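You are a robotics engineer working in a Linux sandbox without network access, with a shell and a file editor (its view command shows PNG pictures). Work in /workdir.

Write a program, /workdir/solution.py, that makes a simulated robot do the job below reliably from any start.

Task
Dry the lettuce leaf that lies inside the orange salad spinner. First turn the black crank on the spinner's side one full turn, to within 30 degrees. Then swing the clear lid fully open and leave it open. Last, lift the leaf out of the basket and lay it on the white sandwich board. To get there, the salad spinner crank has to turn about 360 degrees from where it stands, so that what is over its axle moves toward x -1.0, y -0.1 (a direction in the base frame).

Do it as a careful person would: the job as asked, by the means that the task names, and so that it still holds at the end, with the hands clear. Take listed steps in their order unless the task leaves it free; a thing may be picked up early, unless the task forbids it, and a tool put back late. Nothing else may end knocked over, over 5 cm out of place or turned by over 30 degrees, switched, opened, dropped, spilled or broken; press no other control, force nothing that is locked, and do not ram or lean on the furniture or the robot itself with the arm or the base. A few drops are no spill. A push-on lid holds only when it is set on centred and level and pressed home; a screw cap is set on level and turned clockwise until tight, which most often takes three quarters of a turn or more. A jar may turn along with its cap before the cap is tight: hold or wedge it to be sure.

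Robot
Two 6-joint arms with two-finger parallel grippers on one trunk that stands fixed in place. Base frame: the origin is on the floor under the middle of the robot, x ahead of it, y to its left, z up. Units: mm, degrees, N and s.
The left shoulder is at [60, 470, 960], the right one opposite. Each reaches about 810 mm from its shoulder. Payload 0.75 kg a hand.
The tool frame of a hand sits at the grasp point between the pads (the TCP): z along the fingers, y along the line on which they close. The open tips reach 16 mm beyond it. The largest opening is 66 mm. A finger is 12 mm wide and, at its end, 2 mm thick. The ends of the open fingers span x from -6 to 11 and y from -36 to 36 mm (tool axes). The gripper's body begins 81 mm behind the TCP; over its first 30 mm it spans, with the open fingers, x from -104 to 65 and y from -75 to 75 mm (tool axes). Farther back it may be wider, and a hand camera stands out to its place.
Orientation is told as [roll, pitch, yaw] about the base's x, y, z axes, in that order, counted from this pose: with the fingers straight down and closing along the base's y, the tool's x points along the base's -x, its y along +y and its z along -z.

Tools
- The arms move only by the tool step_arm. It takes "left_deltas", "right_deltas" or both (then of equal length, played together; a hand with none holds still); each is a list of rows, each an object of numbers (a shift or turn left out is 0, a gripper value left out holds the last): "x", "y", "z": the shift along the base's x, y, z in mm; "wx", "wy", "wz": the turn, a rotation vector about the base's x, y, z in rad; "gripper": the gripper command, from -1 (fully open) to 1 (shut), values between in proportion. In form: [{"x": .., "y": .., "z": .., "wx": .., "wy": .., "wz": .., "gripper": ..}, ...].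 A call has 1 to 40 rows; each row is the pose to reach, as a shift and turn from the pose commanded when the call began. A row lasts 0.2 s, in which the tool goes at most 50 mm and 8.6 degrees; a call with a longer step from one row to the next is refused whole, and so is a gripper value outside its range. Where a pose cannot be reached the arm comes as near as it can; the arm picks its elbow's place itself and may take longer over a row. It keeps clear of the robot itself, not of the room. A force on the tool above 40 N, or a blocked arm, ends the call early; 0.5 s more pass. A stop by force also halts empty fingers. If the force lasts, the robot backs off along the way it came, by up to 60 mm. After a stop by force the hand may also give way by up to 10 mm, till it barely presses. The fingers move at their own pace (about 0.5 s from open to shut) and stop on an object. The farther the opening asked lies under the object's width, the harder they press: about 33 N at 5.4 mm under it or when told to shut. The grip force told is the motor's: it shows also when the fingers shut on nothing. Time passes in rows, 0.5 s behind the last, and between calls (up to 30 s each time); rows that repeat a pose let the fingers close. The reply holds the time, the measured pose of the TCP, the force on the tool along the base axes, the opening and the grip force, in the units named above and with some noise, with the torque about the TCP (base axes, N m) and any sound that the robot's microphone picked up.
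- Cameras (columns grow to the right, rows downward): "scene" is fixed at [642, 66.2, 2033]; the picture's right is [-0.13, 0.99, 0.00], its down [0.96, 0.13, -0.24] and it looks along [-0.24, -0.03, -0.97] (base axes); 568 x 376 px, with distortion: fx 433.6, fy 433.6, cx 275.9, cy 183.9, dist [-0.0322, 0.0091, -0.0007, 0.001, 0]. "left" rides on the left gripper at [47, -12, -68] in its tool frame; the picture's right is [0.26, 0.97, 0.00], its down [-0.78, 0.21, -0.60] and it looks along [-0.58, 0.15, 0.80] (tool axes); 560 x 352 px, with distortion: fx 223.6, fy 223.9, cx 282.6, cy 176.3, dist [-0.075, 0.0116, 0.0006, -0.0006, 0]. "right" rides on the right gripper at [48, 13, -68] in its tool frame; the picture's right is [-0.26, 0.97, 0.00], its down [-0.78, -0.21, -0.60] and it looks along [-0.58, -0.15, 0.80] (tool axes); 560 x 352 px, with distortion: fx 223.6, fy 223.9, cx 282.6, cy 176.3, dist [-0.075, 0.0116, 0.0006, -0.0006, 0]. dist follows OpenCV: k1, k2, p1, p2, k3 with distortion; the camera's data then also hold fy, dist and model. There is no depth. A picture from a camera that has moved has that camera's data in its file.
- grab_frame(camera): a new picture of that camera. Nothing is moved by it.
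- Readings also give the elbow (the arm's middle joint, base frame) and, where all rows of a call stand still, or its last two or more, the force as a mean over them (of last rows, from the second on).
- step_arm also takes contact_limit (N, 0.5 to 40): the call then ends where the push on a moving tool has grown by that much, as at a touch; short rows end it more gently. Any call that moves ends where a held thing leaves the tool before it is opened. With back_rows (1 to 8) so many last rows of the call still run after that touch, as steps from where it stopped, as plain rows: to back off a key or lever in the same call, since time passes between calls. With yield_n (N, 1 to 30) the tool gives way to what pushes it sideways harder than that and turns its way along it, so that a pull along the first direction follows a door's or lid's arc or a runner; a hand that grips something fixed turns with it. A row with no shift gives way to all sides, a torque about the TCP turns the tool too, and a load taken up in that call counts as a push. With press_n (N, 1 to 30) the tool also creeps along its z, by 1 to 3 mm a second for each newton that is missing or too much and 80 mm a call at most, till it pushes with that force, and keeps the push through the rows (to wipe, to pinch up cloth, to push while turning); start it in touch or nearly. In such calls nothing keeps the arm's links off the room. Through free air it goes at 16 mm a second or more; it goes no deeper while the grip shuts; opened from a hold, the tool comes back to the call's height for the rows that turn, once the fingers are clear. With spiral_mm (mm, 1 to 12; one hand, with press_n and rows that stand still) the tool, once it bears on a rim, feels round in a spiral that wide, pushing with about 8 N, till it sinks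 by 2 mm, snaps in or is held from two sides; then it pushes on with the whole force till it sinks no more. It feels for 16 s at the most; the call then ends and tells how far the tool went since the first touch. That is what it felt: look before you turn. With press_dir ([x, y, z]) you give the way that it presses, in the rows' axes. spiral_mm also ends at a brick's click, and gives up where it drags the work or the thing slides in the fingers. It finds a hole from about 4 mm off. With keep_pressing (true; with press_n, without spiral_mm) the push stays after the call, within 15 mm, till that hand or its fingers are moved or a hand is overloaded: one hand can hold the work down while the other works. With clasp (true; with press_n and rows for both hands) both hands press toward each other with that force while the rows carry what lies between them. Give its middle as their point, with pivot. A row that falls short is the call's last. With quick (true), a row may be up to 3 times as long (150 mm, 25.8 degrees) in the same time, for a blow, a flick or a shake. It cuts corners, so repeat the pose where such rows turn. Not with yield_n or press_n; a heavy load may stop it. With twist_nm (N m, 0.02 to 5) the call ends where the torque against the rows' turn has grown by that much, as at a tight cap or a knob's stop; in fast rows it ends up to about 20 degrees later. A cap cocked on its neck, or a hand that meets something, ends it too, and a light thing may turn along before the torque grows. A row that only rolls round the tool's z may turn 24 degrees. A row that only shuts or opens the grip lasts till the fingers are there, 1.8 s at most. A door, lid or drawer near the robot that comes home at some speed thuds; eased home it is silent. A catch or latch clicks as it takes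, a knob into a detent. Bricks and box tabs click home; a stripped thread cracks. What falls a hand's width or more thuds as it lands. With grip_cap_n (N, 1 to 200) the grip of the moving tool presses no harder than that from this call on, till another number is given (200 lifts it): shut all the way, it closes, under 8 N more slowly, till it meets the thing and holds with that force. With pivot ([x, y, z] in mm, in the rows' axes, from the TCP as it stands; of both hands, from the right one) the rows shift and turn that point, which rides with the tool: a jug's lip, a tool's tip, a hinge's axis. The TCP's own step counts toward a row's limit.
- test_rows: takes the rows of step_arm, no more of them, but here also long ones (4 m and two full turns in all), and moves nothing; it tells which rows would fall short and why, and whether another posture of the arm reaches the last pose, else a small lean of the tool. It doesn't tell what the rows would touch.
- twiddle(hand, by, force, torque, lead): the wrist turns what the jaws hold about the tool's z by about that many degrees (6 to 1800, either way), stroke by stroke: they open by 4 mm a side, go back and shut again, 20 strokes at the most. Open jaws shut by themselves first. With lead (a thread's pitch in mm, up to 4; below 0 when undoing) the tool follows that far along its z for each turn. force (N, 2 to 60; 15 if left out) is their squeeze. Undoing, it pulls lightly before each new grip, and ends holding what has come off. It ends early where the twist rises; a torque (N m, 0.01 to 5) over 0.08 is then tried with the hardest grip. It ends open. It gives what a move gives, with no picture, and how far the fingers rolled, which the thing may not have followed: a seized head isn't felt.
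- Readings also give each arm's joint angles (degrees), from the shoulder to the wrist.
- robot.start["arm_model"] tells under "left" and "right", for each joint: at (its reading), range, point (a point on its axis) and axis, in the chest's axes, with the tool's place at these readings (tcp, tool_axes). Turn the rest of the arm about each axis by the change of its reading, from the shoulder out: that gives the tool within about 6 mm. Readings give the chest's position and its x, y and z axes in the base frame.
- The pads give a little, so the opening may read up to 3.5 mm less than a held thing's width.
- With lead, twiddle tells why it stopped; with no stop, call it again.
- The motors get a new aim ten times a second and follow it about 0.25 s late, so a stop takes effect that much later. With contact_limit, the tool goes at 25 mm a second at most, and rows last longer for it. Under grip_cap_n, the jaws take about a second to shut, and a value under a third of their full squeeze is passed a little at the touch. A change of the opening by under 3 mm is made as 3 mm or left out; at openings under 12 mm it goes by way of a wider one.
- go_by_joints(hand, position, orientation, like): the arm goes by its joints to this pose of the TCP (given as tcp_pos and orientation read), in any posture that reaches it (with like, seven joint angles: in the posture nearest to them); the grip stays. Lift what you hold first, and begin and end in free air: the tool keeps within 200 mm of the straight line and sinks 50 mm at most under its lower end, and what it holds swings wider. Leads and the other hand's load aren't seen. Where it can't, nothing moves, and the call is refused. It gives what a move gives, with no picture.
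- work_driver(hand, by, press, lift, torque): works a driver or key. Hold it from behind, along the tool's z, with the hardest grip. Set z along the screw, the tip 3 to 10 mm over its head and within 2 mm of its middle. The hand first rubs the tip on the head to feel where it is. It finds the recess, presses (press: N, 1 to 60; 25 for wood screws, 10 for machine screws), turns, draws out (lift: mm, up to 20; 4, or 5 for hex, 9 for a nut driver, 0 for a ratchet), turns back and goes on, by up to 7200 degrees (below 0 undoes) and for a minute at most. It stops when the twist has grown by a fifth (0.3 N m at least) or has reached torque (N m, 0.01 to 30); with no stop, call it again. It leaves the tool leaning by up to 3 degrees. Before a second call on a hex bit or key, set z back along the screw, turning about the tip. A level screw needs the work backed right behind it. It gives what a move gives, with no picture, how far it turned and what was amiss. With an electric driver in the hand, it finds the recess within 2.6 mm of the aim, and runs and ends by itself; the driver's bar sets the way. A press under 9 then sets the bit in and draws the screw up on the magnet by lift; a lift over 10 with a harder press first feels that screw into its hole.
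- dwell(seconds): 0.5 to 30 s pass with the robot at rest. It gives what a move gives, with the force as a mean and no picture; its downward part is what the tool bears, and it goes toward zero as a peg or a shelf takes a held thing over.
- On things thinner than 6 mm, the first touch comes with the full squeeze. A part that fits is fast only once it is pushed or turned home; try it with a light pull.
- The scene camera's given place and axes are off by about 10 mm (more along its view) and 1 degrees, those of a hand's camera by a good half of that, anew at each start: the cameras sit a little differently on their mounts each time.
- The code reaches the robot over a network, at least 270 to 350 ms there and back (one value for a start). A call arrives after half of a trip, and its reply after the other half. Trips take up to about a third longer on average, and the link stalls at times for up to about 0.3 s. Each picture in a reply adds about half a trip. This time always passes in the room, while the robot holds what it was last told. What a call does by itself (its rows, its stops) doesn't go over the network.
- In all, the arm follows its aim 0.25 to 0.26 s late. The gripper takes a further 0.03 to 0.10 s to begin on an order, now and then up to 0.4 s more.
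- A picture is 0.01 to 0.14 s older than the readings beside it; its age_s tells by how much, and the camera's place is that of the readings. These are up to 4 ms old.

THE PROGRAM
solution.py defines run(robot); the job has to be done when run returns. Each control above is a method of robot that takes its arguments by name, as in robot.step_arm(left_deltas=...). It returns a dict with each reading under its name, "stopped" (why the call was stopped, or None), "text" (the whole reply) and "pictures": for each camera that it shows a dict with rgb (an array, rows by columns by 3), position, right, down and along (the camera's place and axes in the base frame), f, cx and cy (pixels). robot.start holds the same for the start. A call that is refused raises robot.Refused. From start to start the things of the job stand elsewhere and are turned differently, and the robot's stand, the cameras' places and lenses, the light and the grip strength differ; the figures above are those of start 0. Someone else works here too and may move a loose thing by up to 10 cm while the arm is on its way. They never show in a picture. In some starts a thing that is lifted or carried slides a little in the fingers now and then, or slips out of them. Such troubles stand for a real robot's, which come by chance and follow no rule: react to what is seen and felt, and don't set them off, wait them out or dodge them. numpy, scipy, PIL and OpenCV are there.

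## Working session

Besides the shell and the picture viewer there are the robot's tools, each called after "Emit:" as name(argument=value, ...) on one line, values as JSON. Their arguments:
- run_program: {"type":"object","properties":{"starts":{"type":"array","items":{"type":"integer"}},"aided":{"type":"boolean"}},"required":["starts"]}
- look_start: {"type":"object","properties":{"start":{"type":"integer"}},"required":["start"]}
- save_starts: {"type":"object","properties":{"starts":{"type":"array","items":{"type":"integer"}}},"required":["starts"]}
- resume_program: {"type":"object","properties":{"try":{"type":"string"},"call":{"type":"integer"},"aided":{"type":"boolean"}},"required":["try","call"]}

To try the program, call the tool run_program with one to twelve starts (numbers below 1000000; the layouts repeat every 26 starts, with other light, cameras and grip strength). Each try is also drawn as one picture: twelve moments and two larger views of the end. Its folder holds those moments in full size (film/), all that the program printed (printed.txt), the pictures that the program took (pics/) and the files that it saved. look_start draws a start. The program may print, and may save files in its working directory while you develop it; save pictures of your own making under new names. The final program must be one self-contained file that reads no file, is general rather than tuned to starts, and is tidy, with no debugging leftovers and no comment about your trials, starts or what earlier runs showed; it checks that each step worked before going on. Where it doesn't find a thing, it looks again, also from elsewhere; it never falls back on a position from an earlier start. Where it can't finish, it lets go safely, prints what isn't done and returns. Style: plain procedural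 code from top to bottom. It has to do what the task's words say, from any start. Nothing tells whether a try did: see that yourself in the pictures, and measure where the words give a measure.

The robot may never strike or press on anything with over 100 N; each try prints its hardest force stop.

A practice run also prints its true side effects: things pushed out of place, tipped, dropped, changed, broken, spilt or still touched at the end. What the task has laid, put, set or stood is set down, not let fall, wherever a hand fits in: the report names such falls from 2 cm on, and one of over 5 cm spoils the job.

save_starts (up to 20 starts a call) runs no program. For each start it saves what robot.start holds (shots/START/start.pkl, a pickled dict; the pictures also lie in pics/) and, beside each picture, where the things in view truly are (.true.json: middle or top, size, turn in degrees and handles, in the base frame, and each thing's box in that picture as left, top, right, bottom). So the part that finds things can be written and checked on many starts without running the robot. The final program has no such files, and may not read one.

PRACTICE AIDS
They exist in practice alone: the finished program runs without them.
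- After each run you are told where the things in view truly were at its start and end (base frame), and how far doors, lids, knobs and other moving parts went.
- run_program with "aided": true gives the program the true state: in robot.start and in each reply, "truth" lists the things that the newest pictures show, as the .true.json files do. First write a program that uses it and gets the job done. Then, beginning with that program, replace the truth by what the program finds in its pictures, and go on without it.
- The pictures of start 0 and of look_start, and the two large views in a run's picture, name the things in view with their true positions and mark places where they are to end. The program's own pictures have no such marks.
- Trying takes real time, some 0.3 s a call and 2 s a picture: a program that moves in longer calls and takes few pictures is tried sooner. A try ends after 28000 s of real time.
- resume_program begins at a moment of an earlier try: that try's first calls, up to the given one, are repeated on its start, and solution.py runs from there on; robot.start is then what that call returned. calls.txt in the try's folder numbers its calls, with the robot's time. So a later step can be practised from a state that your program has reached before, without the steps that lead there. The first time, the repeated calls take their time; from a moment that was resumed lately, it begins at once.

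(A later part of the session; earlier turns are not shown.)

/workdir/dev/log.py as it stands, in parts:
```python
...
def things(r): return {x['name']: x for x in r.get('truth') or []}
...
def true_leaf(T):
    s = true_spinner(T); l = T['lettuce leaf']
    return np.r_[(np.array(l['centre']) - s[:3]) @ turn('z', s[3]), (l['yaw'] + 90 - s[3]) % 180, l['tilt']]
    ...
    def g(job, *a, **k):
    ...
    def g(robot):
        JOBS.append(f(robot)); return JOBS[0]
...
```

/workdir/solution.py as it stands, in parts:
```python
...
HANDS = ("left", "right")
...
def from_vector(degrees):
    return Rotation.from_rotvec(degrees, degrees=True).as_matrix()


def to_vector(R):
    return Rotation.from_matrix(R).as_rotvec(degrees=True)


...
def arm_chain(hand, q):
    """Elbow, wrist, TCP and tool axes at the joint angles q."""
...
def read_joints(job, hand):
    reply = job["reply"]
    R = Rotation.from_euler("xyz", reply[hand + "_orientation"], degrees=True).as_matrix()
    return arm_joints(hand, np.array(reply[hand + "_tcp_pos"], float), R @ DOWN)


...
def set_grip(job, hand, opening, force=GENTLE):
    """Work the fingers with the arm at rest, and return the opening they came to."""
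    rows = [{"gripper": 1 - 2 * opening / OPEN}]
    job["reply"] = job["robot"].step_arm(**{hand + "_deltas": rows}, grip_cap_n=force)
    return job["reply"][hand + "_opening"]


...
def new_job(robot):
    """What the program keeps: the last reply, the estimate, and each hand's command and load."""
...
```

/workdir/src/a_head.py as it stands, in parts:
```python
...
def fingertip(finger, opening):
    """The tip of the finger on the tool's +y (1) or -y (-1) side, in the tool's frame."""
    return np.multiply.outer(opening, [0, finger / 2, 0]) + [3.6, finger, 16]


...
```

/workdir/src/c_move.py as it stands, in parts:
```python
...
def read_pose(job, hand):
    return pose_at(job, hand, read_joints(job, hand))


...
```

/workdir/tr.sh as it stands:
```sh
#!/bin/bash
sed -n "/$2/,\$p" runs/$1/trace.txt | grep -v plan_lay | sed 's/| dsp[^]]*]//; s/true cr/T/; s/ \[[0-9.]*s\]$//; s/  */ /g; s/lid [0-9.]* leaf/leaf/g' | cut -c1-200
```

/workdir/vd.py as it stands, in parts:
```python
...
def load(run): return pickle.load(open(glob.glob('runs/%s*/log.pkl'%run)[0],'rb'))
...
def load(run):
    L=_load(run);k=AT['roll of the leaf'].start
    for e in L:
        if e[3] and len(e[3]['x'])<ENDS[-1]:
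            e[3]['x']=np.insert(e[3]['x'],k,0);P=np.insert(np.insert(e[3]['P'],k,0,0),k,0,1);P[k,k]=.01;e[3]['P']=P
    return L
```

```bash
cd /workdir && ls runs/025_start110 runs/023_start2* | head -40; ./tr.sh 025_start110 'pick_leaf' | head -70; cat runs/025_start110/printed.txt | tail -5
```

```text
runs/023_start20:
calls.txt
film
film.png
log.pkl
pics
printed.txt
solution.py
trace.txt

runs/023_start21:
calls.txt
film
film.png
log.pkl
pics
printed.txt
solution.py
trace.txt

runs/023_start22:
calls.txt
film
film.png
log.pkl
pics
printed.txt
solution.py
trace.txt

runs/023_start23:
calls.txt
film
film.png
log.pkl
pics
printed.txt
solution.py
trace.txt

 #105 t226 pick_leaf(left) -> True 
 #105 t226 plan_carry(left) -> (30, 6) 
 [call 106] heard: thud | stopped in row 30 (left hand): the held thing left the tool; the commanded pose is now the measured one
 #106 t234 carry_leaf(left) -> False 
 #106 t234 lay_leaf(left) -> False 
 #107 t235 set_grip(left,66.0) -> 66.1 at [ -76.6 -309.1 112.8] F [-6.9, 10.5, -2.2]
 #110 t243 travel(left) -> True 
 #111 t243 track(scene) -> knob 11/11 stem 0/5 hing 7/14 gear 3/6 hand 18/19 open 37/38 cr 358.5 leaf [ -7.1 -54.9 30.2 83.3] T 358.6 leaf [ -73.8 -306.9 18. 150.7 0. ]
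 #111 t243 find_board(scene) -> True [ -5. -325. 11. 0.]
 #111 t243 find_leaf(scene,0.7) -> True cr 358.5 leaf [ -73.8 -305.8 18. 149.6] T 358.6 leaf [ -73.8 -306.9 18. 150.7 0. ]
 #111 t243 locate_leaf() -> True 
 #111 t243 plan_pick(1) -> 132.09 left [ 0. 0. 30.] 
 #113 t255 travel(left) -> True 
 #114 t255 track(scene) -> knob 11/11 stem 1/5 hing 7/14 gear 1/6 hand 18/19 open 37/38 cr 358.5 leaf [ -73.8 -305.8 18. 149.6] T 358.6 leaf [ -73.8 -306.9 18. 150.7 0. ]
 #115 t255 track(left) -> None cr 358.5 leaf [ -73.8 -305.8 18. 149.6] T 358.6 leaf [ -73.8 -306.9 18. 150.7 0. ]
 #116 t257 glide(left) -> True at [ -82.7 -300.5 86.5] F [2.8, -3.6, 4.2]
 #116 t257 reach_top(left) -> True 
 #117 t259 glide(left,12.0) -> True at [ -83.8 -301.1 57.1] F [0.8, -0.8, 5.0]
 #118 t259 find_leaf(left) -> True cr 358.5 leaf [ -72.6 -307.6 18.2 150.5] T 358.6 leaf [ -73.8 -306.9 18. 150.7 0. ]
 #119 t262 glide(left,3) -> True at [ -80.2 -301.9 44.5] F [-9.5, 15.7, 5.2]
 #120 t262 find_leaf(left) -> True cr 358.5 leaf [ -72.6 -307.5 18.2 150.7] T 358.6 leaf [ -73.8 -306.9 18. 150.7 0. ]
 #121 t265 glide(left,5) -> True at [ -82. -301.8 57.2] F [3.0, -4.7, -9.2]
 #122 t266 glide(left,3) -> True at [ -84.1 -301.8 43.5] F [1.9, -0.4, 5.1]
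 #123 t266 find_leaf(left) -> True cr 358.5 leaf [ -72.7 -307.8 18.1 150.5] T 358.6 leaf [ -73.8 -306.9 18. 150.7 0. ]
 #124 t270 glide(left,2) -> True at [ -81.7 -304. 35.1] F [-8.9, 13.6, 4.6]
 #125 t271 glide(left,2) -> True at [ -81. -303.5 29.6] F [1.5, -4.3, 5.6]
 #125 t271 straddle_leaf(left) -> True 
 #126 t273 set_grip(left,0) -> 58.1 at [ -80.2 -303.1 29. ] F [3.9, -6.7, 5.2]
 #127 t275 glide(left,5) -> True at [ -79.1 -302.9 55. ] F [0.3, 0.9, -9.0]
 #128 t277 glide(left,9) -> True at [ -83.6 -299.6 86. ] F [11.4, -19.5, -6.8]
 #128 t277 pick_leaf(left) -> True 
 #128 t277 plan_carry(left) -> (30, 6) 
 #129 t284 carry_leaf(left) -> True 
 #130 t284 find_board(scene) -> True [ -5. -325. 11. 0.]
 #131 t289 glide(left,5) -> True at [ -65.6 -310.6 31.1] F [-11.1, 16.2, 7.3]
 #132 t291 set_grip(left,66.0) -> 66.1 at [ -65.1 -310. 31.6] F [0.0, 1.8, -0.9]
 #133 t294 glide(left,8) -> True at [ -78.4 -301. 103.4] F [9.9, -13.4, -6.3]
 #133 t294 set_down(left) -> True 
 #133 t294 lay_leaf(left) -> True 
 #135 t304 travel(left) -> True 
 #136 t304 track(scene) -> knob 11/11 stem 1/5 hing 7/14 gear 3/6 hand 18/19 open 36/38 cr 358.5 leaf [ -72.7 -307.7 18.1 150.5] T 358.6 leaf [ -58.3 -313.9 18. 150.7 0. ]
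 #136 t304 find_board(scene) -> True [ -5. -325. 11. 0.]
 #136 t304 find_leaf(scene,0.7) -> True cr 358.5 leaf [ -58.3 -313.4 18.1 150.1] T 358.6 leaf [ -58.3 -313.9 18. 150.7 0. ]
 #136 t304 locate_leaf() -> True 
#136 t304 move_leaf() -> True 
 #137 t304 measure_lid(scene) -> 98.7515221748728 cr 358.5 leaf [ -58.3 -313.4 18.1 150.1] T 358.6 leaf [ -58.3 -313.9 18. 150.7 0. ]
#137 t304 check_lid(left) -> 98.7515221748728 
Done.
[call 106] heard: thud | stopped in row 30 (left hand): the held thing left the tool; the commanded pose is no
#106 t234 carry_leaf(left) -> False   [0.1s]
#106 t234 lay_leaf(left) -> False   [0.1s]
#115 t255 track(left) -> None  cr 358.5 lid 98.8 leaf [ -73.8 -305.8   18.   149.6] | dsp [ 6.1  0.2 -0.2 -0.2
Done.
```

View /workdir/runs/025_start110/film.png

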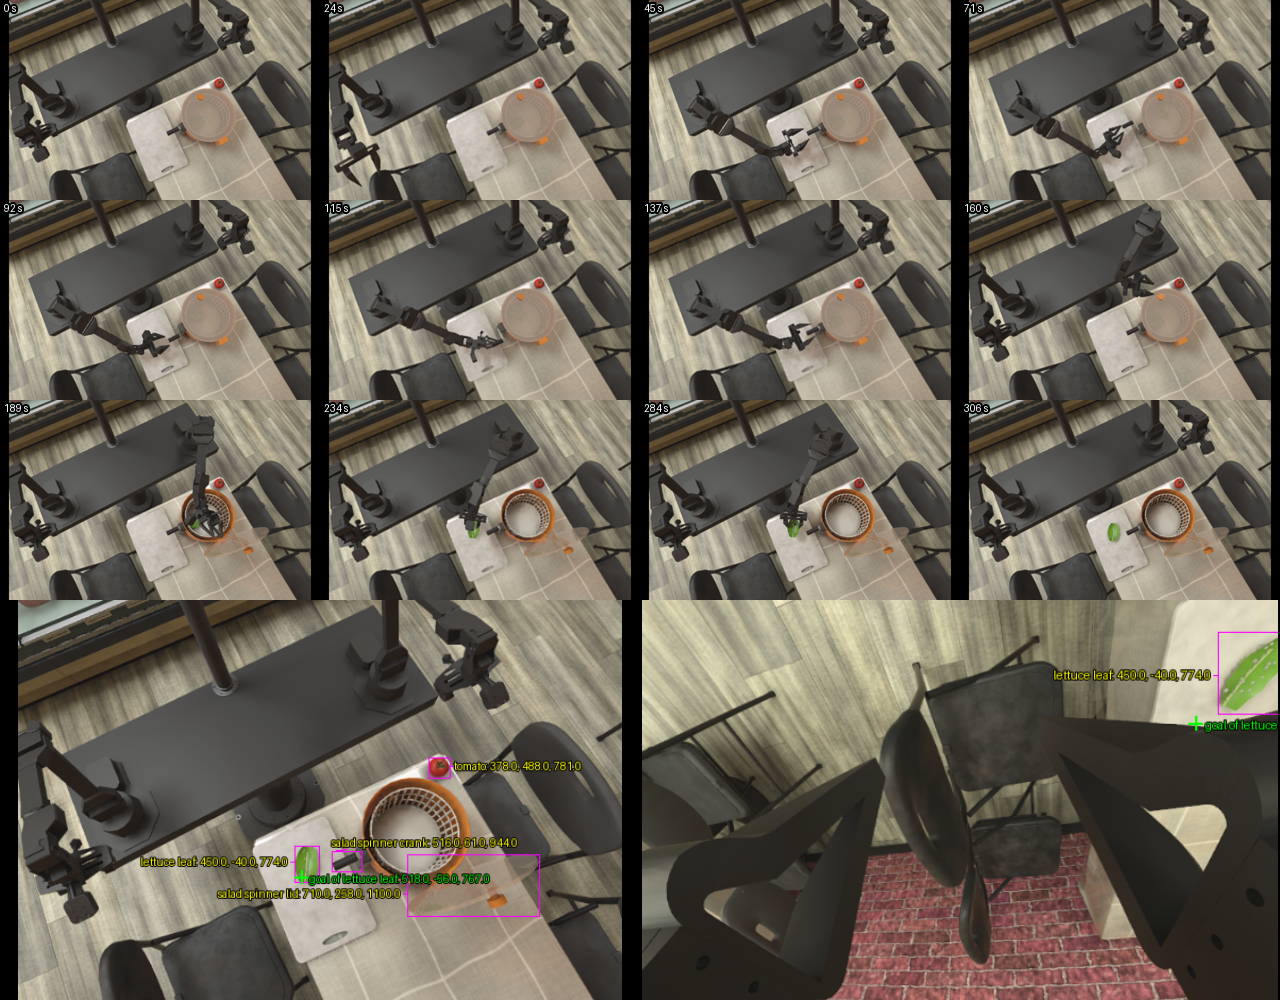

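```bash
cd /workdir && cat > c1.py <<'EOF'
exec(open('vd.py').read())
import re
from multiprocessing import Pool
def go(d):
    L=pickle.load(open(d+'/log.pkl','rb'));global _load;_load=lambda r:L;L=load(0);tr=open(d+'/trace.txt').read();T={};TT=[];out=[]
    for e in L: T.update(things(e[1]));TT.append(dict(T))
    for m in re.finditer(r'#(\d+) t(\d+) set_grip\((\w+),0\) -> (5\d\.\d)',tr):
        k=int(m[1]);h=m[3];k0=max(i for i in range(k) if L[i][0]=='grab_frame');k1=min(i for i in range(k,len(L)) if L[i][0]=='grab_frame')
        job=copy.deepcopy(L[k1][3]);job['reply']=L[k][1];p,R=read_pose(job,h);l0=true_leaf(TT[k0]);a=(l0[:3]-p)@R
        job['reply']=L[k1][1];p1,R1=read_pose(job,h);l1=true_leaf(TT[k1])
        lost=[(i-k,L[i][1]['clock']-L[k][1]['clock']) for i in range(k,k1) if 'left the tool' in L[i][1]['text']]
        out.append('%s #%d %s open %s->%s lean %.0f tipz %.1f moved %s tilt %s (tool %.0f) dt %.0f %s'%(d[5:],k,h,m[4],L[k1][1][h+'_opening'],np.degrees(np.arccos(-R[2,2])),(p+R@fingertip(0,0))[2]-l0[2]+7,l1[:3]-p1-R1@a if 'lettuce leaf' in things(L[k1][1]) else '-',l1[4],np.degrees(np.arccos((R1@R.T)[2,2])),L[k1][1]['clock']-L[k][1]['clock'],lost or ''))
    return out
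if __name__=='__main__':
    print('\n'.join(sum(Pool(2).map(go,sorted(glob.glob('runs/02[01245]*'))),[])))
EOF
python3 c1.py
```

```text
020_start0 #86 left open 58.0->58.0 lean 30 tipz 1.9 moved [-0.1  1.4 -2.4] tilt 8.0 (tool 10) dt 11 
020_start0 #111 right open 57.4->57.3 lean 8 tipz 2.5 moved [ -0.2   0.3 -10.7] tilt 0.0 (tool 0) dt 7 
020_start14 #99 left open 57.8->57.8 lean 30 tipz 3.7 moved [ 3.8  0.8 -1. ] tilt 10.0 (tool 13) dt 12 
021_start10 #87 right open 58.0->58.0 lean 0 tipz -0.1 moved [ 2.3 -0.5 -4.9] tilt 9.0 (tool 0) dt 18 
021_start16 #109 left open 57.4->57.4 lean 30 tipz 6.3 moved [-0.9  4.6 -4.5] tilt 10.0 (tool 0) dt 14 
021_start2 #110 left open 58.0->58.0 lean 30 tipz 4.4 moved [ 1.3  0.1 -0.5] tilt 1.0 (tool 1) dt 12 
021_start25 #95 right open 58.3->58.3 lean 30 tipz 2.7 moved [-1.2  1.4 -1.1] tilt 0.0 (tool 0) dt 17 
021_start34 #117 left open 58.2->57.5 lean 30 tipz 3.6 moved [-2.7 -0.8 -1.3] tilt 8.0 (tool 0) dt 15 
021_start5 #99 right open 58.1->57.7 lean 30 tipz 3.2 moved [ 1.3 -0.4 -1.3] tilt 0.0 (tool 0) dt 15 
021_start66 #113 left open 56.2->57.0 lean 30 tipz 3.3 moved [-1.4  2.1 -0.6] tilt 0.0 (tool 0) dt 13 
021_start86 #100 left open 57.7->58.1 lean 30 tipz 2.4 moved [ 0.5  2.1 -1.3] tilt 16.0 (tool 16) dt 15 
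021_start86 #125 right open 57.4->57.0 lean 0 tipz 2.2 moved [-2.8 -1.7 -1.8] tilt 0.0 (tool 0) dt 10 
022_start11 #99 left open 58.0->58.1 lean 30 tipz 5.2 moved [ 0.4  2.9 -5.6] tilt 11.0 (tool 0) dt 14 
022_start12 #101 left open 58.2->58.2 lean 30 tipz 2.9 moved [-0.7  0.7  0.3] tilt 0.0 (tool 0) dt 14 
022_start18 #99 left open 58.1->58.1 lean 30 tipz 2.8 moved [-0.8 -0.7 -0.3] tilt 4.0 (tool 0) dt 14 
022_start19 #90 left open 58.1->58.1 lean 30 tipz 3.3 moved [-1.5  1.7 -0.1] tilt 3.0 (tool 0) dt 14 
022_start2 #98 left open 58.0->58.0 lean 30 tipz 3.6 moved [ 1.7  1.5 -6.8] tilt 8.0 (tool 5) dt 14 
022_start4 #103 left open 57.5->57.5 lean 30 tipz 4.5 moved [-1.9 -0.1 -1.6] tilt 2.0 (tool 1) dt 14 
022_start7 #105 left open 57.0->57.5 lean 30 tipz 4.1 moved [0.  0.2 0.5] tilt 3.0 (tool 0) dt 14 
022_start8 #96 left open 58.1->58.1 lean 30 tipz 3.7 moved [-0.4  1.1 -3.7] tilt 3.0 (tool 9) dt 14 
024_start0 #64 left open 57.9->57.9 lean 22 tipz 2.7 moved [ 12.2 -13.5  -0.1] tilt 18.0 (tool 18) dt 13 
024_start0 #88 left open 57.4->57.8 lean 22 tipz 3.5 moved [ 13.  -12.9  -0.2] tilt 24.0 (tool 24) dt 14 
024_start0 #109 left open 58.0->57.9 lean 23 tipz 2.9 moved [ 11.1 -12.9  -9.2] tilt 15.0 (tool 19) dt 14 
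024_start0 #199 right open 57.6->57.4 lean 23 tipz 2.7 moved [6.1 8.5 1.2] tilt 1.0 (tool 0) dt 10 
025_start101 #105 left open 57.4->57.8 lean 0 tipz 2.3 moved [-1.5  0.6 -1.1] tilt 0.0 (tool 0) dt 14 
025_start102 #105 left open 57.4->57.0 lean 30 tipz 4.0 moved [0.9 0.6 0.7] tilt 0.0 (tool 0) dt 14 
025_start103 #96 left open 58.0->58.0 lean 30 tipz 4.6 moved [ 1.5  1.2 -1.2] tilt 2.0 (tool 1) dt 14 
025_start104 #94 left open 58.0->66.1 lean 30 tipz 6.4 moved [ 113.4 -416.  -355.2] tilt 0.0 (tool 29) dt 13 [(2, 4.599999999999994)]
025_start104 #118 left open 58.3->58.3 lean 23 tipz 3.0 moved [ 1.7  0.3 -2.3] tilt 14.0 (tool 19) dt 13 
025_start104 #146 right open 58.0->58.0 lean 0 tipz 1.4 moved [-0.1  1.   2.3] tilt 0.0 (tool 0) dt 11 
025_start105 #97 left open 58.1->57.7 lean 30 tipz 4.3 moved [-0.1 -1.5 -0.5] tilt 2.0 (tool 0) dt 14 
025_start106 #111 left open 58.0->58.0 lean 30 tipz 3.7 moved [ 0.8  1.9 -0.1] tilt 0.0 (tool 0) dt 14 
025_start107 #104 left open 57.6->57.3 lean 30 tipz 6.4 moved [4.7 4.9 0.4] tilt 1.0 (tool 1) dt 14 
025_start108 #104 left open 58.2->57.2 lean 30 tipz 3.8 moved [-0.  -0.2 -9.8] tilt 4.0 (tool 8) dt 14 
025_start108 #132 right open 56.2->57.2 lean 23 tipz 4.0 moved [-0.5  0.5 -3.5] tilt 2.0 (tool 0) dt 11 
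025_start109 #102 left open 58.3->58.1 lean 30 tipz 2.6 moved [ 1.1  0.9 -0.6] tilt 16.0 (tool 16) dt 13 
025_start109 #141 right open 58.1->58.1 lean 0 tipz 1.8 moved [ 0.4 -1.6  0.1] tilt 0.0 (tool 0) dt 11 
025_start110 #103 left open 58.3->66.1 lean 30 tipz 3.4 moved [ 171.2 -493.6 -371.2] tilt 0.0 (tool 31) dt 24 [(3, 14.699999999999989)]
025_start110 #126 left open 58.1->58.1 lean 30 tipz 6.0 moved [ 1.1 -0.4  0.4] tilt 1.0 (tool 0) dt 11 
025_start30 #99 left open 58.0->58.0 lean 30 tipz 3.6 moved [ 0.4  1.6 -0.2] tilt 8.0 (tool 8) dt 14 
025_start78 #105 left open 57.8->58.1 lean 30 tipz 6.7 moved [ 3.3  2.7 -1.5] tilt 8.0 (tool 10) dt 13 
025_start78 #141 right open 56.4->57.1 lean 0 tipz 1.2 moved [-1.2  2.1  0.7] tilt 0.0 (tool 0) dt 11 
```

```bash
cd /workdir && python3 - <<'EOF'
exec(open('vd.py').read())
L=load('025_start110')
calls=[L[k][2]['left_deltas'] for k in (104,105,106)]
open('dev/rep.py','w').write('CALLS=%r\n'%calls+'''
def run(robot):
    job=new_job(types.SimpleNamespace(start=dict(robot.start,pictures={h: robot.grab_frame(camera=h)['pictures'][h] for h in HANDS})))
    ref=None
    for rows in CALLS:
        A=np.array([[r[k] for k in ('x','y','z','wx','wy','wz')] for r in rows]);p0=np.zeros(3);R0=np.eye(3)
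        for i in range(0,len(A),6):
            T=things(robot.grab_frame(camera='left'));p,R=arm_chain('left',read_joints(job,'left'))[2:]
            if 'lettuce leaf' in T:
                a=(np.array(T['lettuce leaf']['centre'])-p)@R;ref=a if ref is None else ref
                print(job['reply']['clock'],p,R@(a-ref),T['lettuce leaf']['tilt'],job['reply']['left_opening'])
            out=[dict(zip(('x','y','z','wx','wy','wz'),np.r_[a[:3]-p0,np.radians(to_vector(from_vector(np.degrees(a[3:]))@R0.T))].tolist())) for a in A[i:i+6]]
            a=A[i:i+6][-1];p0=a[:3];R0=from_vector(np.degrees(a[3:]))
            job['reply']=robot.step_arm(left_deltas=out)
            if job['reply']['stopped']: print(job['reply']['clock'],job['reply']['stopped']);return
''')
EOF
cat src/*.py dev/log.py dev/rep.py > solution.py; sed -n 100,108p runs/025_start110/calls.txt | cut -c1-150; ./tr.sh 025_start106 '#40 ' | head -24; ./tr.sh 025_start101 '#15 ' | head -20;  ./tr.sh 025_start109 '#104 ' | head -44
```

```text
100 213.1 s grab_frame
101 215.8 s step_arm
102 217.4 s step_arm
103 219.0 s step_arm
104 221.1 s step_arm
105 225.9 s step_arm
106 233.7 s step_arm
107 235.4 s step_arm
108 240.7 s step_arm
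 #40 t90 track(right) -> hing 11/16 gear 41/46 hand 37/47 bowl 8/37 rim 33/45 cr 191.0 lid -0.0 T 191.3 lid -0.0
 #40 t90 make_stroke(right,1.0,83.8,360.0) -> True 
 #40 t90 plan_stroke(169.0) -> right 0.5 84.52 
 #41 t94 travel(right) -> True 
 #42 t94 track(scene) -> knob 14/14 hing 12/14 gear 5/8 hand 12/15 bowl 32/42 cr 190.9 lid -0.0 T 191.3 lid -0.0
 #43 t94 track(right) -> hing 1/2 gear 46/47 hand 33/40 bowl 10/63 rim 47/52 cr 190.8 lid -0.0 T 191.3 lid -0.0
 #44 t98 glide(right,8) -> True at [ 12.2 -230. 68.4] F [-19.5, -16.7, 6.8]
 #45 t98 track(right) -> hing 0/1 gear 41/49 hand 48/62 bowl 2/68 rim 34/39 cr 190.9 lid -0.0 T 191.3 lid -0.0
 #46 t100 glide(right) -> True at [ 11.3 -229.9 69.2] F [-21.8, -17.2, 7.1]
 #47 t104 set_grip(right,0,10.0) -> 23.4 at [ 12.3 -229.7 68.6] F [-14.2, -10.1, 5.3]
 [call 48] stops so far: 1, the hardest at 40 N | stopped in row 21 (right hand): the force on the tool passed its limit at 40 N (the readings are from after the stop); the commanded pose is now the m
 [call 49] stops so far: 1, the hardest at 40 N
 #49 t111 set_grip(right,66.0,10.0) -> 66.0 at [ 56.3 -229.8 94.3] F [-3.4, -2.2, -0.1]
 [call 50] stops so far: 1, the hardest at 40 N
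 #50 t112 glide(right) -> True at [ 49.6 -267.1 137.7] F [17.8, 15.5, -9.3]
 #51 t112 track(scene) -> knob 14/14 hing 12/14 gear 7/8 hand 12/12 bowl 32/42 cr 235.9 lid -0.0 T 236.8 lid -0.0
 #52 t112 track(right) -> knob 3/5 hing 16/16 gear 43/69 hand 54/54 bowl 18/44 rim 35/50 cr 236.4 lid 0.0 T 236.8 lid -0.0
 #52 t112 make_stroke(right,0.5,84.5,360.0) -> False 
 [call 53] stops so far: 1, the hardest at 40 N
 [call 54] stops so far: 1, the hardest at 40 N
 [call 55] stops so far: 1, the hardest at 40 N
 #55 t120 travel(right) -> True 
 #55 t120 overlook(right,300,50,0) -> True 
 #56 t120 track(scene) -> knob 14/14 hing 13/14 gear 6/9 hand 12/13 bowl 32/42 cr 236.2 lid 0.0 T 236.8 lid -0.0
 #15 t35 travel(left) -> True 
 #16 t35 track(scene) -> knob 19/19 hing 19/22 gear 8/10 hand 6/6 bowl 47/56 cr 0.1 lid 0.0 T -0.0 lid -0.0
 #17 t35 track(left) -> gear 16/17 hand 37/38 cr 0.0 lid -0.0 T -0.0 lid -0.0
 #18 t39 glide(left,8) -> True at [ -0.7 -231.2 198.1] F [2.1, -3.2, 6.3]
 #19 t39 track(left) -> gear 14/15 hand 44/45 cr 0.0 lid -0.0 T -0.0 lid -0.0
 #20 t40 glide(left) -> True at [ -0.2 -230.6 198. ] F [3.0, -5.7, 3.0]
 #21 t44 set_grip(left,0,10.0) -> 21.1 at [ 0.2 -230.7 196.9] F [4.0, -5.1, 1.4]
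 #23 t52 set_grip(left,66.0,10.0) -> 66.0 at [ -67.4 -232.1 131.8] F [0.7, 2.3, 0.5]
 [call 24] left hand out of reach, approached as far as the arm can: row 4 (row 4: the arm would meet the robot's body; short by 11.0 mm and 0.0 degrees)
 #24 t54 glide(left) -> False at [ -93. -231.4 120.6] F [2.1, -4.5, 3.4]
 #25 t54 track(scene) -> knob 20/20 hing 19/22 gear 4/10 hand 13/16 bowl 51/55 cr 89.4 lid -0.0 T 88.5 lid -0.0
 #26 t54 track(left) -> gear 18/19 hand 41/42 cr 90.1 lid -0.0 T 88.5 lid -0.0
 #26 t54 make_stroke(left,1.0,90.0,360.1) -> True 
 #26 t54 plan_stroke(270.0) -> left 1.0 74.99 
 #28 t65 travel(left) -> True 
 #29 t65 track(scene) -> knob 18/18 hing 19/22 gear 7/10 bowl 45/52 cr 90.3 lid 0.0 T 82.8 lid -0.0
 #30 t65 track(left) -> gear 12/35 hand 27/37 cr 90.4 lid 0.0 T 82.8 lid -0.0
 #31 t69 glide(left,8) -> True at [ -64.3 -229.5 131.2] F [3.3, -1.7, 5.7]
 #32 t69 track(left) -> gear 19/19 hand 19/44 cr 90.4 lid 0.0 T 82.8 lid -0.0
 #33 t71 glide(left) -> True at [ -65.4 -228.9 130.4] F [17.7, -15.1, -2.1]
 #104 t228 glide(left,9) -> True at [-10.9 6.2 228.5] F [-1.2, 1.4, -9.3]
 #104 t228 pick_leaf(left) -> True 
 #104 t228 plan_carry(left) -> None 
 #105 t235 travel(left) -> True 
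 #105 t235 carry_leaf(left) -> True 
 #106 t235 find_board(scene) -> True [ 110.6 -327.4 11. -1.5]
 #107 t240 glide(left,5) -> True at [ -7.4 -293.6 30.3] F [-12.9, 21.8, 7.5]
 #108 t242 set_grip(left,66.0) -> 66.0 at [ -7.6 -293.4 29.8] F [-0.6, 1.6, -0.4]
 #109 t245 glide(left,8) -> True at [ -21.9 -284.1 106.4] F [12.5, -22.2, -7.9]
 #109 t245 set_down(left) -> True 
 #109 t245 lay_leaf(left) -> True 
 #110 t252 travel(left) -> True 
 #111 t252 track(scene) -> knob 14/14 stem 7/7 hing 10/22 gear 3/7 hand 14/17 open 69/69 cr 358.0 leaf [ -9.4 -54.6 30.1 80.8] T 357.9 leaf [ 10.2 -302.3 18. 150.6 0. ]
 #111 t252 find_board(scene) -> True [ 110.6 -327.4 11. -1.5]
 #111 t252 find_leaf(scene,0.7) -> True cr 358.0 leaf [ 12.4 -304.4 18. 149.9] T 357.9 leaf [ 10.2 -302.3 18. 150.6 0. ]
 #111 t252 locate_leaf() -> True 
 #111 t252 plan_pick(1) -> 124.96 right [ 0. 0. 30.] 
 #113 t258 travel(right) -> True 
 #113 t258 overlook(right,300,50,0) -> True 
 #114 t258 track(scene) -> knob 14/14 stem 7/7 hing 11/22 gear 3/7 hand 10/12 open 68/68 cr 358.0 leaf [ 12.4 -304.4 18. 149.9] T 357.9 leaf [ 10.2 -302.3 18. 150.6 0. ]
 #115 t258 track(right) -> hing 10/19 gear 6/8 hand 5/5 open 53/53 cr 358.0 leaf [ 12.4 -304.4 18. 149.9] T 357.9 leaf [ 10.2 -302.3 18. 150.6 0. ]
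 #115 t258 survey(right) -> True 
 #117 t264 travel(right) -> True 
 #118 t264 track(scene) -> knob 14/14 stem 7/7 hing 10/22 gear 3/7 hand 14/17 open 69/69 cr 358.0 leaf [ 12.4 -304.4 18. 149.9] T 357.9 leaf [ 10.2 -302.3 18. 150.6 0. ]
 #118 t264 find_board(scene) -> True [ 110.6 -327.4 11. -1.5]
 #118 t264 find_leaf(scene,0.7) -> True cr 358.0 leaf [ 12.4 -304.3 18. 149.8] T 357.9 leaf [ 10.2 -302.3 18. 150.6 0. ]
 #118 t264 locate_leaf() -> True 
 #118 t264 plan_pick(2) -> 131.51 right [ 0. 0. 30.] 
 #120 t274 travel(right) -> True 
 #121 t274 track(scene) -> knob 14/14 stem 7/7 hing 10/22 gear 3/7 hand 15/18 open 69/69 cr 358.0 leaf [ 12.4 -304.3 18. 149.8] T 357.9 leaf [ 10. -382.7 18. 146.6 0. ]
 #122 t274 track(right) -> gear 26/31 open 5/5 cr 358.0 leaf [ 12.3 -304.3 18. 149.8] T 357.9 leaf [ 10. -382.7 18. 146.6 0. ]
 #123 t276 glide(right) -> True at [ -24.9 -342.5 87.8] F [-9.4, -10.7, 4.1]
 #123 t276 reach_top(right) -> True 
 #124 t278 glide(right,12.0) -> True at [ 3.9 -299.7 58. ] F [-12.9, -16.3, 3.2]
 #125 t278 find_leaf(right) -> True cr 358.0 leaf [ 10.6 -384.5 17.9 151.2] T 357.9 leaf [ 10. -382.7 18. 146.6 0. ]
 #125 t278 straddle_leaf(right) -> False 
 #126 t281 glide(right,5) -> True at [ 4.9 -298.8 56.1] F [-8.3, -8.5, 4.7]
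 #127 t283 glide(right,9) -> True at [ -24.1 -342.2 85.2] F [8.3, 13.1, -7.4]
 #127 t283 pick_leaf(right) -> False 
 #128 t289 travel(right) -> True 
 #129 t289 track(scene) -> knob 14/14 stem 7/7 hing 10/22 gear 3/7 hand 15/18 open 68/68 cr 358.0 leaf [ 10.7 -384.5 17.9 151.2] T 357.9 leaf [ 10. -382.7 18. 146.6 0. ]
 #129 t289 find_board(scene) -> True [ 110.6 -327.4 11. -1.5]
 #129 t289 find_leaf(scene,0.7) -> True cr 358.0 leaf [ 12.9 -385.9 18. 146.6] T 357.9 leaf [ 10. -382.7 18. 146.6 0. ]
 #129 t289 locate_leaf() -> True 
```

Emit:
resume_program(try="025_start110", call=103, aided=true)

```text
start 110: the program ran to its end; ended at 246 s after 22 calls; force stops 0; side effects: leaf was dropped, not set down; lettuce leaf was let fall 10 cm into its place; picture: runs/026_start110/film.png
truly, at the start (base frame, mm): salad spinner crank middle [518.0, 62.0, 944.0], turned to -0.0 degrees (shut 0.0, open 360.0); salad spinner lid middle [525.0, 271.0, 935.0], turned to -0.0 degrees (shut 0.0, open 100.0); lettuce leaf middle [525.0, 216.0, 786.0], turned -3.0 degrees; board top [518.0, -56.0, 767.0], turned -4.0 degrees; tomato middle [378.0, 488.0, 781.0], turned -3.0 degrees
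truly, at the end (base frame, mm): salad spinner crank middle [516.0, 61.0, 944.0], turned to 358.6 degrees (shut 0.0, open 360.0); salad spinner lid middle [710.0, 258.0, 1100.0], turned to 99.0 degrees (shut 0.0, open 100.0); lettuce leaf middle [435.0, -31.0, 774.0], turned 57.0 degrees; board top [518.0, -56.0, 767.0], turned -4.0 degrees; sandwich board middle [518.0, -56.0, 761.0], turned -4.0 degrees; salad spinner middle [540.0, 256.0, 850.0], turned -94.0 degrees; salad spinner basket middle [528.0, 269.0, 812.0], turned to 1793.0 degrees (shut 0.0, open 360.0)
truly, parts that move: salad spinner crank turns from 0 (shut) to 360 (open) degrees: -0 at the start, -0 to 358.6 on the way, 358.6 at the end; salad spinner lid turns from 0 (shut) to 100 (open) degrees: -0 at the start, -0 to 99 on the way, 99 at the end; salad spinner basket turns from 0 (shut) to 360 (open) degrees: -0 at the start, -0 to 1793.2 on the way, 1793 at the end
219.0 [522.7 222.3 802.2] [0. 0. 0.] 0 58.3
222.6 [523.6 221.2 831. ] [ 0.   0.2 -0.8] 3 58.3
225.3 [526.4 240.3 879.4] [ 0.2  1.1 -1.7] 1 58.3
228.0 [527.7 260.7 925.4] [ 0.2  0.5 -1.2] 4 58.3
230.7 [528.2 282.2 973.8] [ 0.8  0.7 -5.1] 5 58.3
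232.6 [528.5 290.3 988.7] [ 1.6  0.8 -6.2] 5 58.3
235.2 [471.8 174.9 980.2] [ 0.6  1.2 -5.9] 0 58.3
237.8 [443.7  86.1 981.1] [ 2.6  1.7 -7.1] 5 58.3
240.4 [433.5  21.1 968.5] [ 2.3  2.6 -5.3] 7 58.3
243.1 [434.1 -16.  938.4] [ 1.7  1.3 -8.1] 8 58.3
246.3 stopped in row 6 (left hand): the held thing left the tool; the commanded pose is now the measured one
```

```bash
cd /workdir && sed -i 's/^    ref=None$/    ref=None;set_grip(job,"left",0,6.5);print(job["reply"]["left_finger_force"])/' dev/rep.py && cat src/*.py dev/log.py dev/rep.py > solution.py; ./tr.sh 025_start101 '#33 ' | head -8
```

```text
 #33 t71 glide(left) -> True at [ -65.4 -228.9 130.4] F [17.7, -15.1, -2.1]
 #34 t76 set_grip(left,0,10.0) -> 19.1 at [ -65.2 -228.6 130.7] F [17.4, -14.5, -0.1]
 #36 t83 set_grip(left,66.0,10.0) -> 66.0 at [ -16.9 -229. 67.9] F [1.4, -0.9, 0.3]
 #37 t84 glide(left) -> True at [ -60.3 -228.6 87.8] F [7.4, -11.6, -10.6]
 #38 t84 track(scene) -> knob 19/19 hing 20/22 gear 1/11 hand 16/16 bowl 48/53 cr 156.6 lid -0.0 T 155.8 lid -0.0
 #39 t84 track(left) -> gear 59/64 hand 32/39 cr 156.8 lid 0.0 T 155.8 lid -0.0
 #39 t84 make_stroke(left,1.0,75.0,360.1) -> True 
 #39 t84 plan_stroke(203.2) -> left 0.75 101.62 
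```

Emit:
resume_program(try="025_start110", call=103, aided=true)

```text
start 110: the program crashed; ended at 220 s after 2 calls; force stops 0; side effects: leaf is still touched; leaf was dragged, not carried; picture: runs/027_start110/film.png
truly, at the start (base frame, mm): salad spinner crank middle [518.0, 62.0, 944.0], turned to -0.0 degrees (shut 0.0, open 360.0); salad spinner lid middle [525.0, 271.0, 935.0], turned to -0.0 degrees (shut 0.0, open 100.0); lettuce leaf middle [525.0, 216.0, 786.0], turned -3.0 degrees; board top [518.0, -56.0, 767.0], turned -4.0 degrees; tomato middle [378.0, 488.0, 781.0], turned -3.0 degrees
truly, at the end (base frame, mm): salad spinner crank middle [516.0, 61.0, 944.0], turned to 358.6 degrees (shut 0.0, open 360.0); salad spinner lid middle [710.0, 258.0, 1100.0], turned to 99.0 degrees (shut 0.0, open 100.0); lettuce leaf middle [518.0, 215.0, 786.0], turned -10.0 degrees; board top [518.0, -56.0, 767.0], turned -4.0 degrees; salad spinner middle [540.0, 256.0, 850.0], turned -94.0 degrees; salad spinner basket middle [528.0, 269.0, 812.0], turned to 1793.2 degrees (shut 0.0, open 360.0); sandwich board middle [518.0, -56.0, 761.0], turned -4.0 degrees; tomato middle [378.0, 488.0, 781.0], turned -3.0 degrees
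truly, parts that move: salad spinner crank turns from 0 (shut) to 360 (open) degrees: -0 at the start, -0 to 358.6 on the way, 358.6 at the end; salad spinner lid turns from 0 (shut) to 100 (open) degrees: -0 at the start, -0 to 99 on the way, 99 at the end; salad spinner basket turns from 0 (shut) to 360 (open) degrees: 1793.2 at the start, 1793.2 to 1793.2 on the way, 1793.2 at the end
Traceback (most recent call last):
  File "solution.py", line 1698, in run
    ref=None;set_grip(job,"left",0,6.5);print(job["reply"]["left_finger_force"])
             ~~~~~~~~^^^^^^^^^^^^^^^^^^
  File "solution.py", line 399, in set_grip
    job["reply"] = job["robot"].step_arm(**{hand + "_deltas": rows}, grip_cap_n=force)
                   ^^^^^^^^^^^^^^^^^^^^^
AttributeError: 'types.SimpleNamespace' object has no attribute 'step_arm'
```

```bash
cd /workdir && sed -i 's/^    ref=None;/    job["robot"]=robot;ref=None;/' dev/rep.py && cat src/*.py dev/log.py dev/rep.py > solution.py
```

```text
(no output)
```

Emit:
resume_program(try="025_start110", call=103, aided=true)

```text
start 110: the program ran to its end; ended at 246 s after 23 calls; force stops 0; side effects: leaf is still touched; picture: runs/028_start110/film.png
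truly, at the start (base frame, mm): salad spinner crank middle [518.0, 62.0, 944.0], turned to -0.0 degrees (shut 0.0, open 360.0); salad spinner lid middle [525.0, 271.0, 935.0], turned to -0.0 degrees (shut 0.0, open 100.0); lettuce leaf middle [525.0, 216.0, 786.0], turned -3.0 degrees; board top [518.0, -56.0, 767.0], turned -4.0 degrees; tomato middle [378.0, 488.0, 781.0], turned -3.0 degrees
truly, at the end (base frame, mm): salad spinner crank middle [516.0, 61.0, 944.0], turned to 358.6 degrees (shut 0.0, open 360.0); salad spinner lid middle [710.0, 258.0, 1100.0], turned to 99.0 degrees (shut 0.0, open 100.0); lettuce leaf middle [436.0, -37.0, 849.0], turned 51.0 degrees; board top [518.0, -56.0, 767.0], turned -4.0 degrees; sandwich board middle [518.0, -56.0, 761.0], turned -4.0 degrees; salad spinner middle [540.0, 256.0, 850.0], turned -94.0 degrees; salad spinner basket middle [528.0, 269.0, 812.0], turned to 1792.9 degrees (shut 0.0, open 360.0)
truly, parts that move: salad spinner crank turns from 0 (shut) to 360 (open) degrees: -0 at the start, -0 to 358.6 on the way, 358.6 at the end; salad spinner lid turns from 0 (shut) to 100 (open) degrees: -0 at the start, -0 to 99 on the way, 99 at the end; salad spinner basket turns from 0 (shut) to 360 (open) degrees: 1793.2 at the start, 1792.9 to 1793.2 on the way, 1792.9 at the end
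4.8
221.1 [522.7 222.3 802.2] [0. 0. 0.] 0 57.2
223.7 [523.9 221.  832.4] [ 0.7  0.4 -0.2] 1 57.2
226.3 [526.2 240.9 878.5] [0.5 0.5 0.2] 4 57.2
228.8 [526.8 261.2 925.5] [ 0.1  0.9 -1.3] 7 57.2
231.4 [528.3 282.7 973.8] [ 0.7  1.1 -2.1] 9 57.2
233.2 [528.  288.6 989.9] [ 1.1  0.5 -2.4] 11 57.2
235.8 [473.2 175.9 981.9] [ 1.1  0.3 -1.6] 5 57.2
238.3 [443.1  85.  978.6] [ 2.1  1.8 -0.6] 4 57.2
240.9 [434.2  22.6 971.3] [1.6 1.2 1.9] 5 57.2
243.6 [433.8 -15.6 935.8] [1.  1.  3.4] 4 57.2
```

```bash
cd /workdir && python3 - <<'EOF'
s=open('dev/rep.py').read()
s=s.replace('set_grip(job,"left",0,6.5);print(job["reply"]["left_finger_force"])','g=np.random.default_rng();F=FORCE;N=int(g.integers(6,12));set_grip(job,"left",0,F);print(F,N,job["reply"]["left_finger_force"],job["reply"]["left_opening"])')
s=s.replace('len(A),6','len(A),N').replace('i+6','i+N')
s=s.replace("print(job['reply']['clock'],p,R@(a-ref),T['lettuce leaf']['tilt'],job['reply']['left_opening'])","print('z%.1f/%d'%((R@(a-ref))[2],T['lettuce leaf']['tilt']),end=' ')")
open('dev/rep.py','w').write(s)
EOF
(cat src/*.py dev/log.py dev/rep.py; echo FORCE=3.5) > solution.py
```

```text
(no output)
```

Emit:
resume_program(try="025_start110", call=103, aided=true)

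```text
start 110: the program ran to its end; ended at 241 s after 15 calls; force stops 0; side effects: leaf is still touched; picture: runs/029_start110/film.png
truly, at the start (base frame, mm): salad spinner crank middle [518.0, 62.0, 944.0], turned to -0.0 degrees (shut 0.0, open 360.0); salad spinner lid middle [525.0, 271.0, 935.0], turned to -0.0 degrees (shut 0.0, open 100.0); lettuce leaf middle [525.0, 216.0, 786.0], turned -3.0 degrees; board top [518.0, -56.0, 767.0], turned -4.0 degrees; tomato middle [378.0, 488.0, 781.0], turned -3.0 degrees
truly, at the end (base frame, mm): salad spinner crank middle [516.0, 61.0, 944.0], turned to 358.6 degrees (shut 0.0, open 360.0); salad spinner lid middle [710.0, 258.0, 1100.0], turned to 99.0 degrees (shut 0.0, open 100.0); lettuce leaf middle [435.0, -38.0, 842.0], turned 51.0 degrees; board top [518.0, -56.0, 767.0], turned -4.0 degrees; sandwich board middle [518.0, -56.0, 761.0], turned -4.0 degrees; salad spinner middle [540.0, 256.0, 850.0], turned -94.0 degrees; salad spinner basket middle [528.0, 269.0, 812.0], turned to 1792.9 degrees (shut 0.0, open 360.0)
truly, parts that move: salad spinner crank turns from 0 (shut) to 360 (open) degrees: -0 at the start, -0 to 358.6 on the way, 358.6 at the end; salad spinner lid turns from 0 (shut) to 100 (open) degrees: -0 at the start, -0 to 99 on the way, 99 at the end; salad spinner basket turns from 0 (shut) to 360 (open) degrees: 1793.2 at the start, 1792.9 to 1793.2 on the way, 1792.9 at the end
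3.5 10 2.8 58.3
z0.0/0 z-0.2/1 z-1.3/6 z-2.0/10 z-0.8/3 z1.8/5
```

Emit:
resume_program(try="025_start110", call=103, aided=true)

```text
start 110: the program ran to its end; ended at 244 s after 19 calls; force stops 0; side effects: leaf is still touched; picture: runs/030_start110/film.png
truly, at the start (base frame, mm): salad spinner crank middle [518.0, 62.0, 944.0], turned to -0.0 degrees (shut 0.0, open 360.0); salad spinner lid middle [525.0, 271.0, 935.0], turned to -0.0 degrees (shut 0.0, open 100.0); lettuce leaf middle [525.0, 216.0, 786.0], turned -3.0 degrees; board top [518.0, -56.0, 767.0], turned -4.0 degrees; tomato middle [378.0, 488.0, 781.0], turned -3.0 degrees
truly, at the end (base frame, mm): salad spinner crank middle [516.0, 61.0, 944.0], turned to 358.6 degrees (shut 0.0, open 360.0); salad spinner lid middle [710.0, 258.0, 1100.0], turned to 99.0 degrees (shut 0.0, open 100.0); lettuce leaf middle [436.0, -38.0, 850.0], turned 51.0 degrees; board top [518.0, -56.0, 767.0], turned -4.0 degrees; sandwich board middle [518.0, -56.0, 761.0], turned -4.0 degrees; salad spinner middle [540.0, 256.0, 850.0], turned -94.0 degrees; salad spinner basket middle [528.0, 269.0, 812.0], turned to 1792.9 degrees (shut 0.0, open 360.0)
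truly, parts that move: salad spinner crank turns from 0 (shut) to 360 (open) degrees: -0 at the start, -0 to 358.6 on the way, 358.6 at the end; salad spinner lid turns from 0 (shut) to 100 (open) degrees: -0 at the start, -0 to 99 on the way, 99 at the end; salad spinner basket turns from 0 (shut) to 360 (open) degrees: 1793.2 at the start, 1792.9 to 1793.2 on the way, 1792.9 at the end
3.5 9 2.8 58.3
z0.0/0 z-1.2/1 z-1.1/5 z-5.5/7 z-5.8/8 z-4.9/2 z-2.2/5 z-0.7/2
```

```bash
cd /workdir && (cat src/*.py dev/log.py dev/rep.py; echo FORCE=6.5) > solution.py
```

```text
(no output)
```

Emit:
resume_program(try="025_start110", call=103, aided=true)

```text
start 110: the program ran to its end; ended at 244 s after 19 calls; force stops 0; side effects: leaf is still touched; picture: runs/031_start110/film.png
truly, at the start (base frame, mm): salad spinner crank middle [518.0, 62.0, 944.0], turned to -0.0 degrees (shut 0.0, open 360.0); salad spinner lid middle [525.0, 271.0, 935.0], turned to -0.0 degrees (shut 0.0, open 100.0); lettuce leaf middle [525.0, 216.0, 786.0], turned -3.0 degrees; board top [518.0, -56.0, 767.0], turned -4.0 degrees; tomato middle [378.0, 488.0, 781.0], turned -3.0 degrees
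truly, at the end (base frame, mm): salad spinner crank middle [516.0, 61.0, 944.0], turned to 358.6 degrees (shut 0.0, open 360.0); salad spinner lid middle [710.0, 258.0, 1100.0], turned to 99.0 degrees (shut 0.0, open 100.0); lettuce leaf middle [437.0, -38.0, 853.0], turned 51.0 degrees; board top [518.0, -56.0, 767.0], turned -4.0 degrees; sandwich board middle [518.0, -56.0, 761.0], turned -4.0 degrees; salad spinner middle [540.0, 256.0, 850.0], turned -94.0 degrees; salad spinner basket middle [528.0, 269.0, 812.0], turned to 1792.9 degrees (shut 0.0, open 360.0)
truly, parts that move: salad spinner crank turns from 0 (shut) to 360 (open) degrees: -0 at the start, -0 to 358.6 on the way, 358.6 at the end; salad spinner lid turns from 0 (shut) to 100 (open) degrees: -0 at the start, -0 to 99 on the way, 99 at the end; salad spinner basket turns from 0 (shut) to 360 (open) degrees: 1793.2 at the start, 1792.9 to 1793.2 on the way, 1792.9 at the end
6.5 9 4.8 57.2
z0.0/0 z-0.2/1 z-0.0/5 z-1.9/9 z-2.0/10 z-1.5/4 z1.4/5 z3.8/2
```

Emit:
resume_program(try="025_start110", call=103, aided=true)

```text
start 110: the program ran to its end; ended at 244 s after 19 calls; force stops 0; side effects: leaf is still touched; picture: runs/032_start110/film.png
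truly, at the start (base frame, mm): salad spinner crank middle [518.0, 62.0, 944.0], turned to -0.0 degrees (shut 0.0, open 360.0); salad spinner lid middle [525.0, 271.0, 935.0], turned to -0.0 degrees (shut 0.0, open 100.0); lettuce leaf middle [525.0, 216.0, 786.0], turned -3.0 degrees; board top [518.0, -56.0, 767.0], turned -4.0 degrees; tomato middle [378.0, 488.0, 781.0], turned -3.0 degrees
truly, at the end (base frame, mm): salad spinner crank middle [516.0, 61.0, 944.0], turned to 358.6 degrees (shut 0.0, open 360.0); salad spinner lid middle [710.0, 258.0, 1100.0], turned to 99.0 degrees (shut 0.0, open 100.0); lettuce leaf middle [436.0, -37.0, 848.0], turned 51.0 degrees; board top [518.0, -56.0, 767.0], turned -4.0 degrees; sandwich board middle [518.0, -56.0, 761.0], turned -4.0 degrees; salad spinner middle [540.0, 256.0, 850.0], turned -94.0 degrees; salad spinner basket middle [528.0, 269.0, 812.0], turned to 1792.9 degrees (shut 0.0, open 360.0)
truly, parts that move: salad spinner crank turns from 0 (shut) to 360 (open) degrees: -0 at the start, -0 to 358.6 on the way, 358.6 at the end; salad spinner lid turns from 0 (shut) to 100 (open) degrees: -0 at the start, -0 to 99 on the way, 99 at the end; salad spinner basket turns from 0 (shut) to 360 (open) degrees: 1793.2 at the start, 1792.9 to 1793.2 on the way, 1792.9 at the end
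6.5 9 4.8 57.2
z0.0/0 z-0.2/1 z-0.0/5 z-2.1/9 z-1.7/10 z-0.9/4 z1.0/5 z-0.6/2
```

```bash
cd /workdir && (cat src/*.py dev/log.py dev/rep.py; echo FORCE=13) > solution.py; python3 - <<'EOF'
import pickle,glob,re
for d in sorted(glob.glob('runs/025*')):
    L=pickle.load(open(d+'/log.pkl','rb'));tr=open(d+'/trace.txt').read()
    print(d[-3:],[(L[int(m[1])][1][m[2]+'_finger_force'],m[3]) for m in re.finditer(r'#(\d+) t\d+ set_grip\((\w+),0[,10.]*\) -> (\d\d\.\d)',tr)][-3:])
EOF
```

```text
101 [(8.4, '22.8'), (8.0, '21.8'), (2.9, '57.4')]
102 [(8.3, '23.7'), (8.6, '23.7'), (4.2, '57.4')]
103 [(8.1, '23.9'), (9.1, '23.9'), (2.3, '58.0')]
104 [(3.3, '58.0'), (2.6, '58.3'), (3.5, '58.0')]
105 [(8.9, '23.8'), (9.2, '23.8'), (2.5, '58.1')]
106 [(9.5, '23.4'), (7.8, '23.9'), (2.7, '58.0')]
107 [(9.4, '23.8'), (9.1, '23.8'), (3.8, '57.6')]
108 [(10.1, '23.9'), (3.1, '58.2'), (10.5, '56.2')]
109 [(8.0, '23.8'), (2.9, '58.3'), (2.7, '58.1')]
110 [(8.8, '23.8'), (2.2, '58.3'), (2.9, '58.1')]
t30 [(8.8, '23.9'), (8.2, '23.9'), (2.7, '58.0')]
t78 [(8.3, '23.8'), (3.2, '57.8'), (2.8, '56.4')]
```

Emit:
resume_program(try="025_start110", call=103, aided=true)

```text
start 110: the program ran to its end; ended at 241 s after 15 calls; force stops 0; side effects: leaf is still touched; picture: runs/033_start110/film.png
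truly, at the start (base frame, mm): salad spinner crank middle [518.0, 62.0, 944.0], turned to -0.0 degrees (shut 0.0, open 360.0); salad spinner lid middle [525.0, 271.0, 935.0], turned to -0.0 degrees (shut 0.0, open 100.0); lettuce leaf middle [525.0, 216.0, 786.0], turned -3.0 degrees; board top [518.0, -56.0, 767.0], turned -4.0 degrees; tomato middle [378.0, 488.0, 781.0], turned -3.0 degrees
truly, at the end (base frame, mm): salad spinner crank middle [516.0, 61.0, 944.0], turned to 358.6 degrees (shut 0.0, open 360.0); salad spinner lid middle [710.0, 258.0, 1100.0], turned to 99.0 degrees (shut 0.0, open 100.0); lettuce leaf middle [436.0, -38.0, 840.0], turned 51.0 degrees; board top [518.0, -56.0, 767.0], turned -4.0 degrees; sandwich board middle [518.0, -56.0, 761.0], turned -4.0 degrees; salad spinner middle [540.0, 256.0, 850.0], turned -94.0 degrees; salad spinner basket middle [528.0, 269.0, 812.0], turned to 1793.1 degrees (shut 0.0, open 360.0)
truly, parts that move: salad spinner crank turns from 0 (shut) to 360 (open) degrees: -0 at the start, -0 to 358.6 on the way, 358.6 at the end; salad spinner lid turns from 0 (shut) to 100 (open) degrees: -0 at the start, -0 to 99 on the way, 99 at the end; salad spinner basket turns from 0 (shut) to 360 (open) degrees: 1793.2 at the start, 1793.1 to 1793.2 on the way, 1793.1 at the end
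13 11 12.6 55.3
z0.0/0 z-0.4/0 z-1.9/6 z-2.4/10 z-0.7/4 z-0.9/5
```

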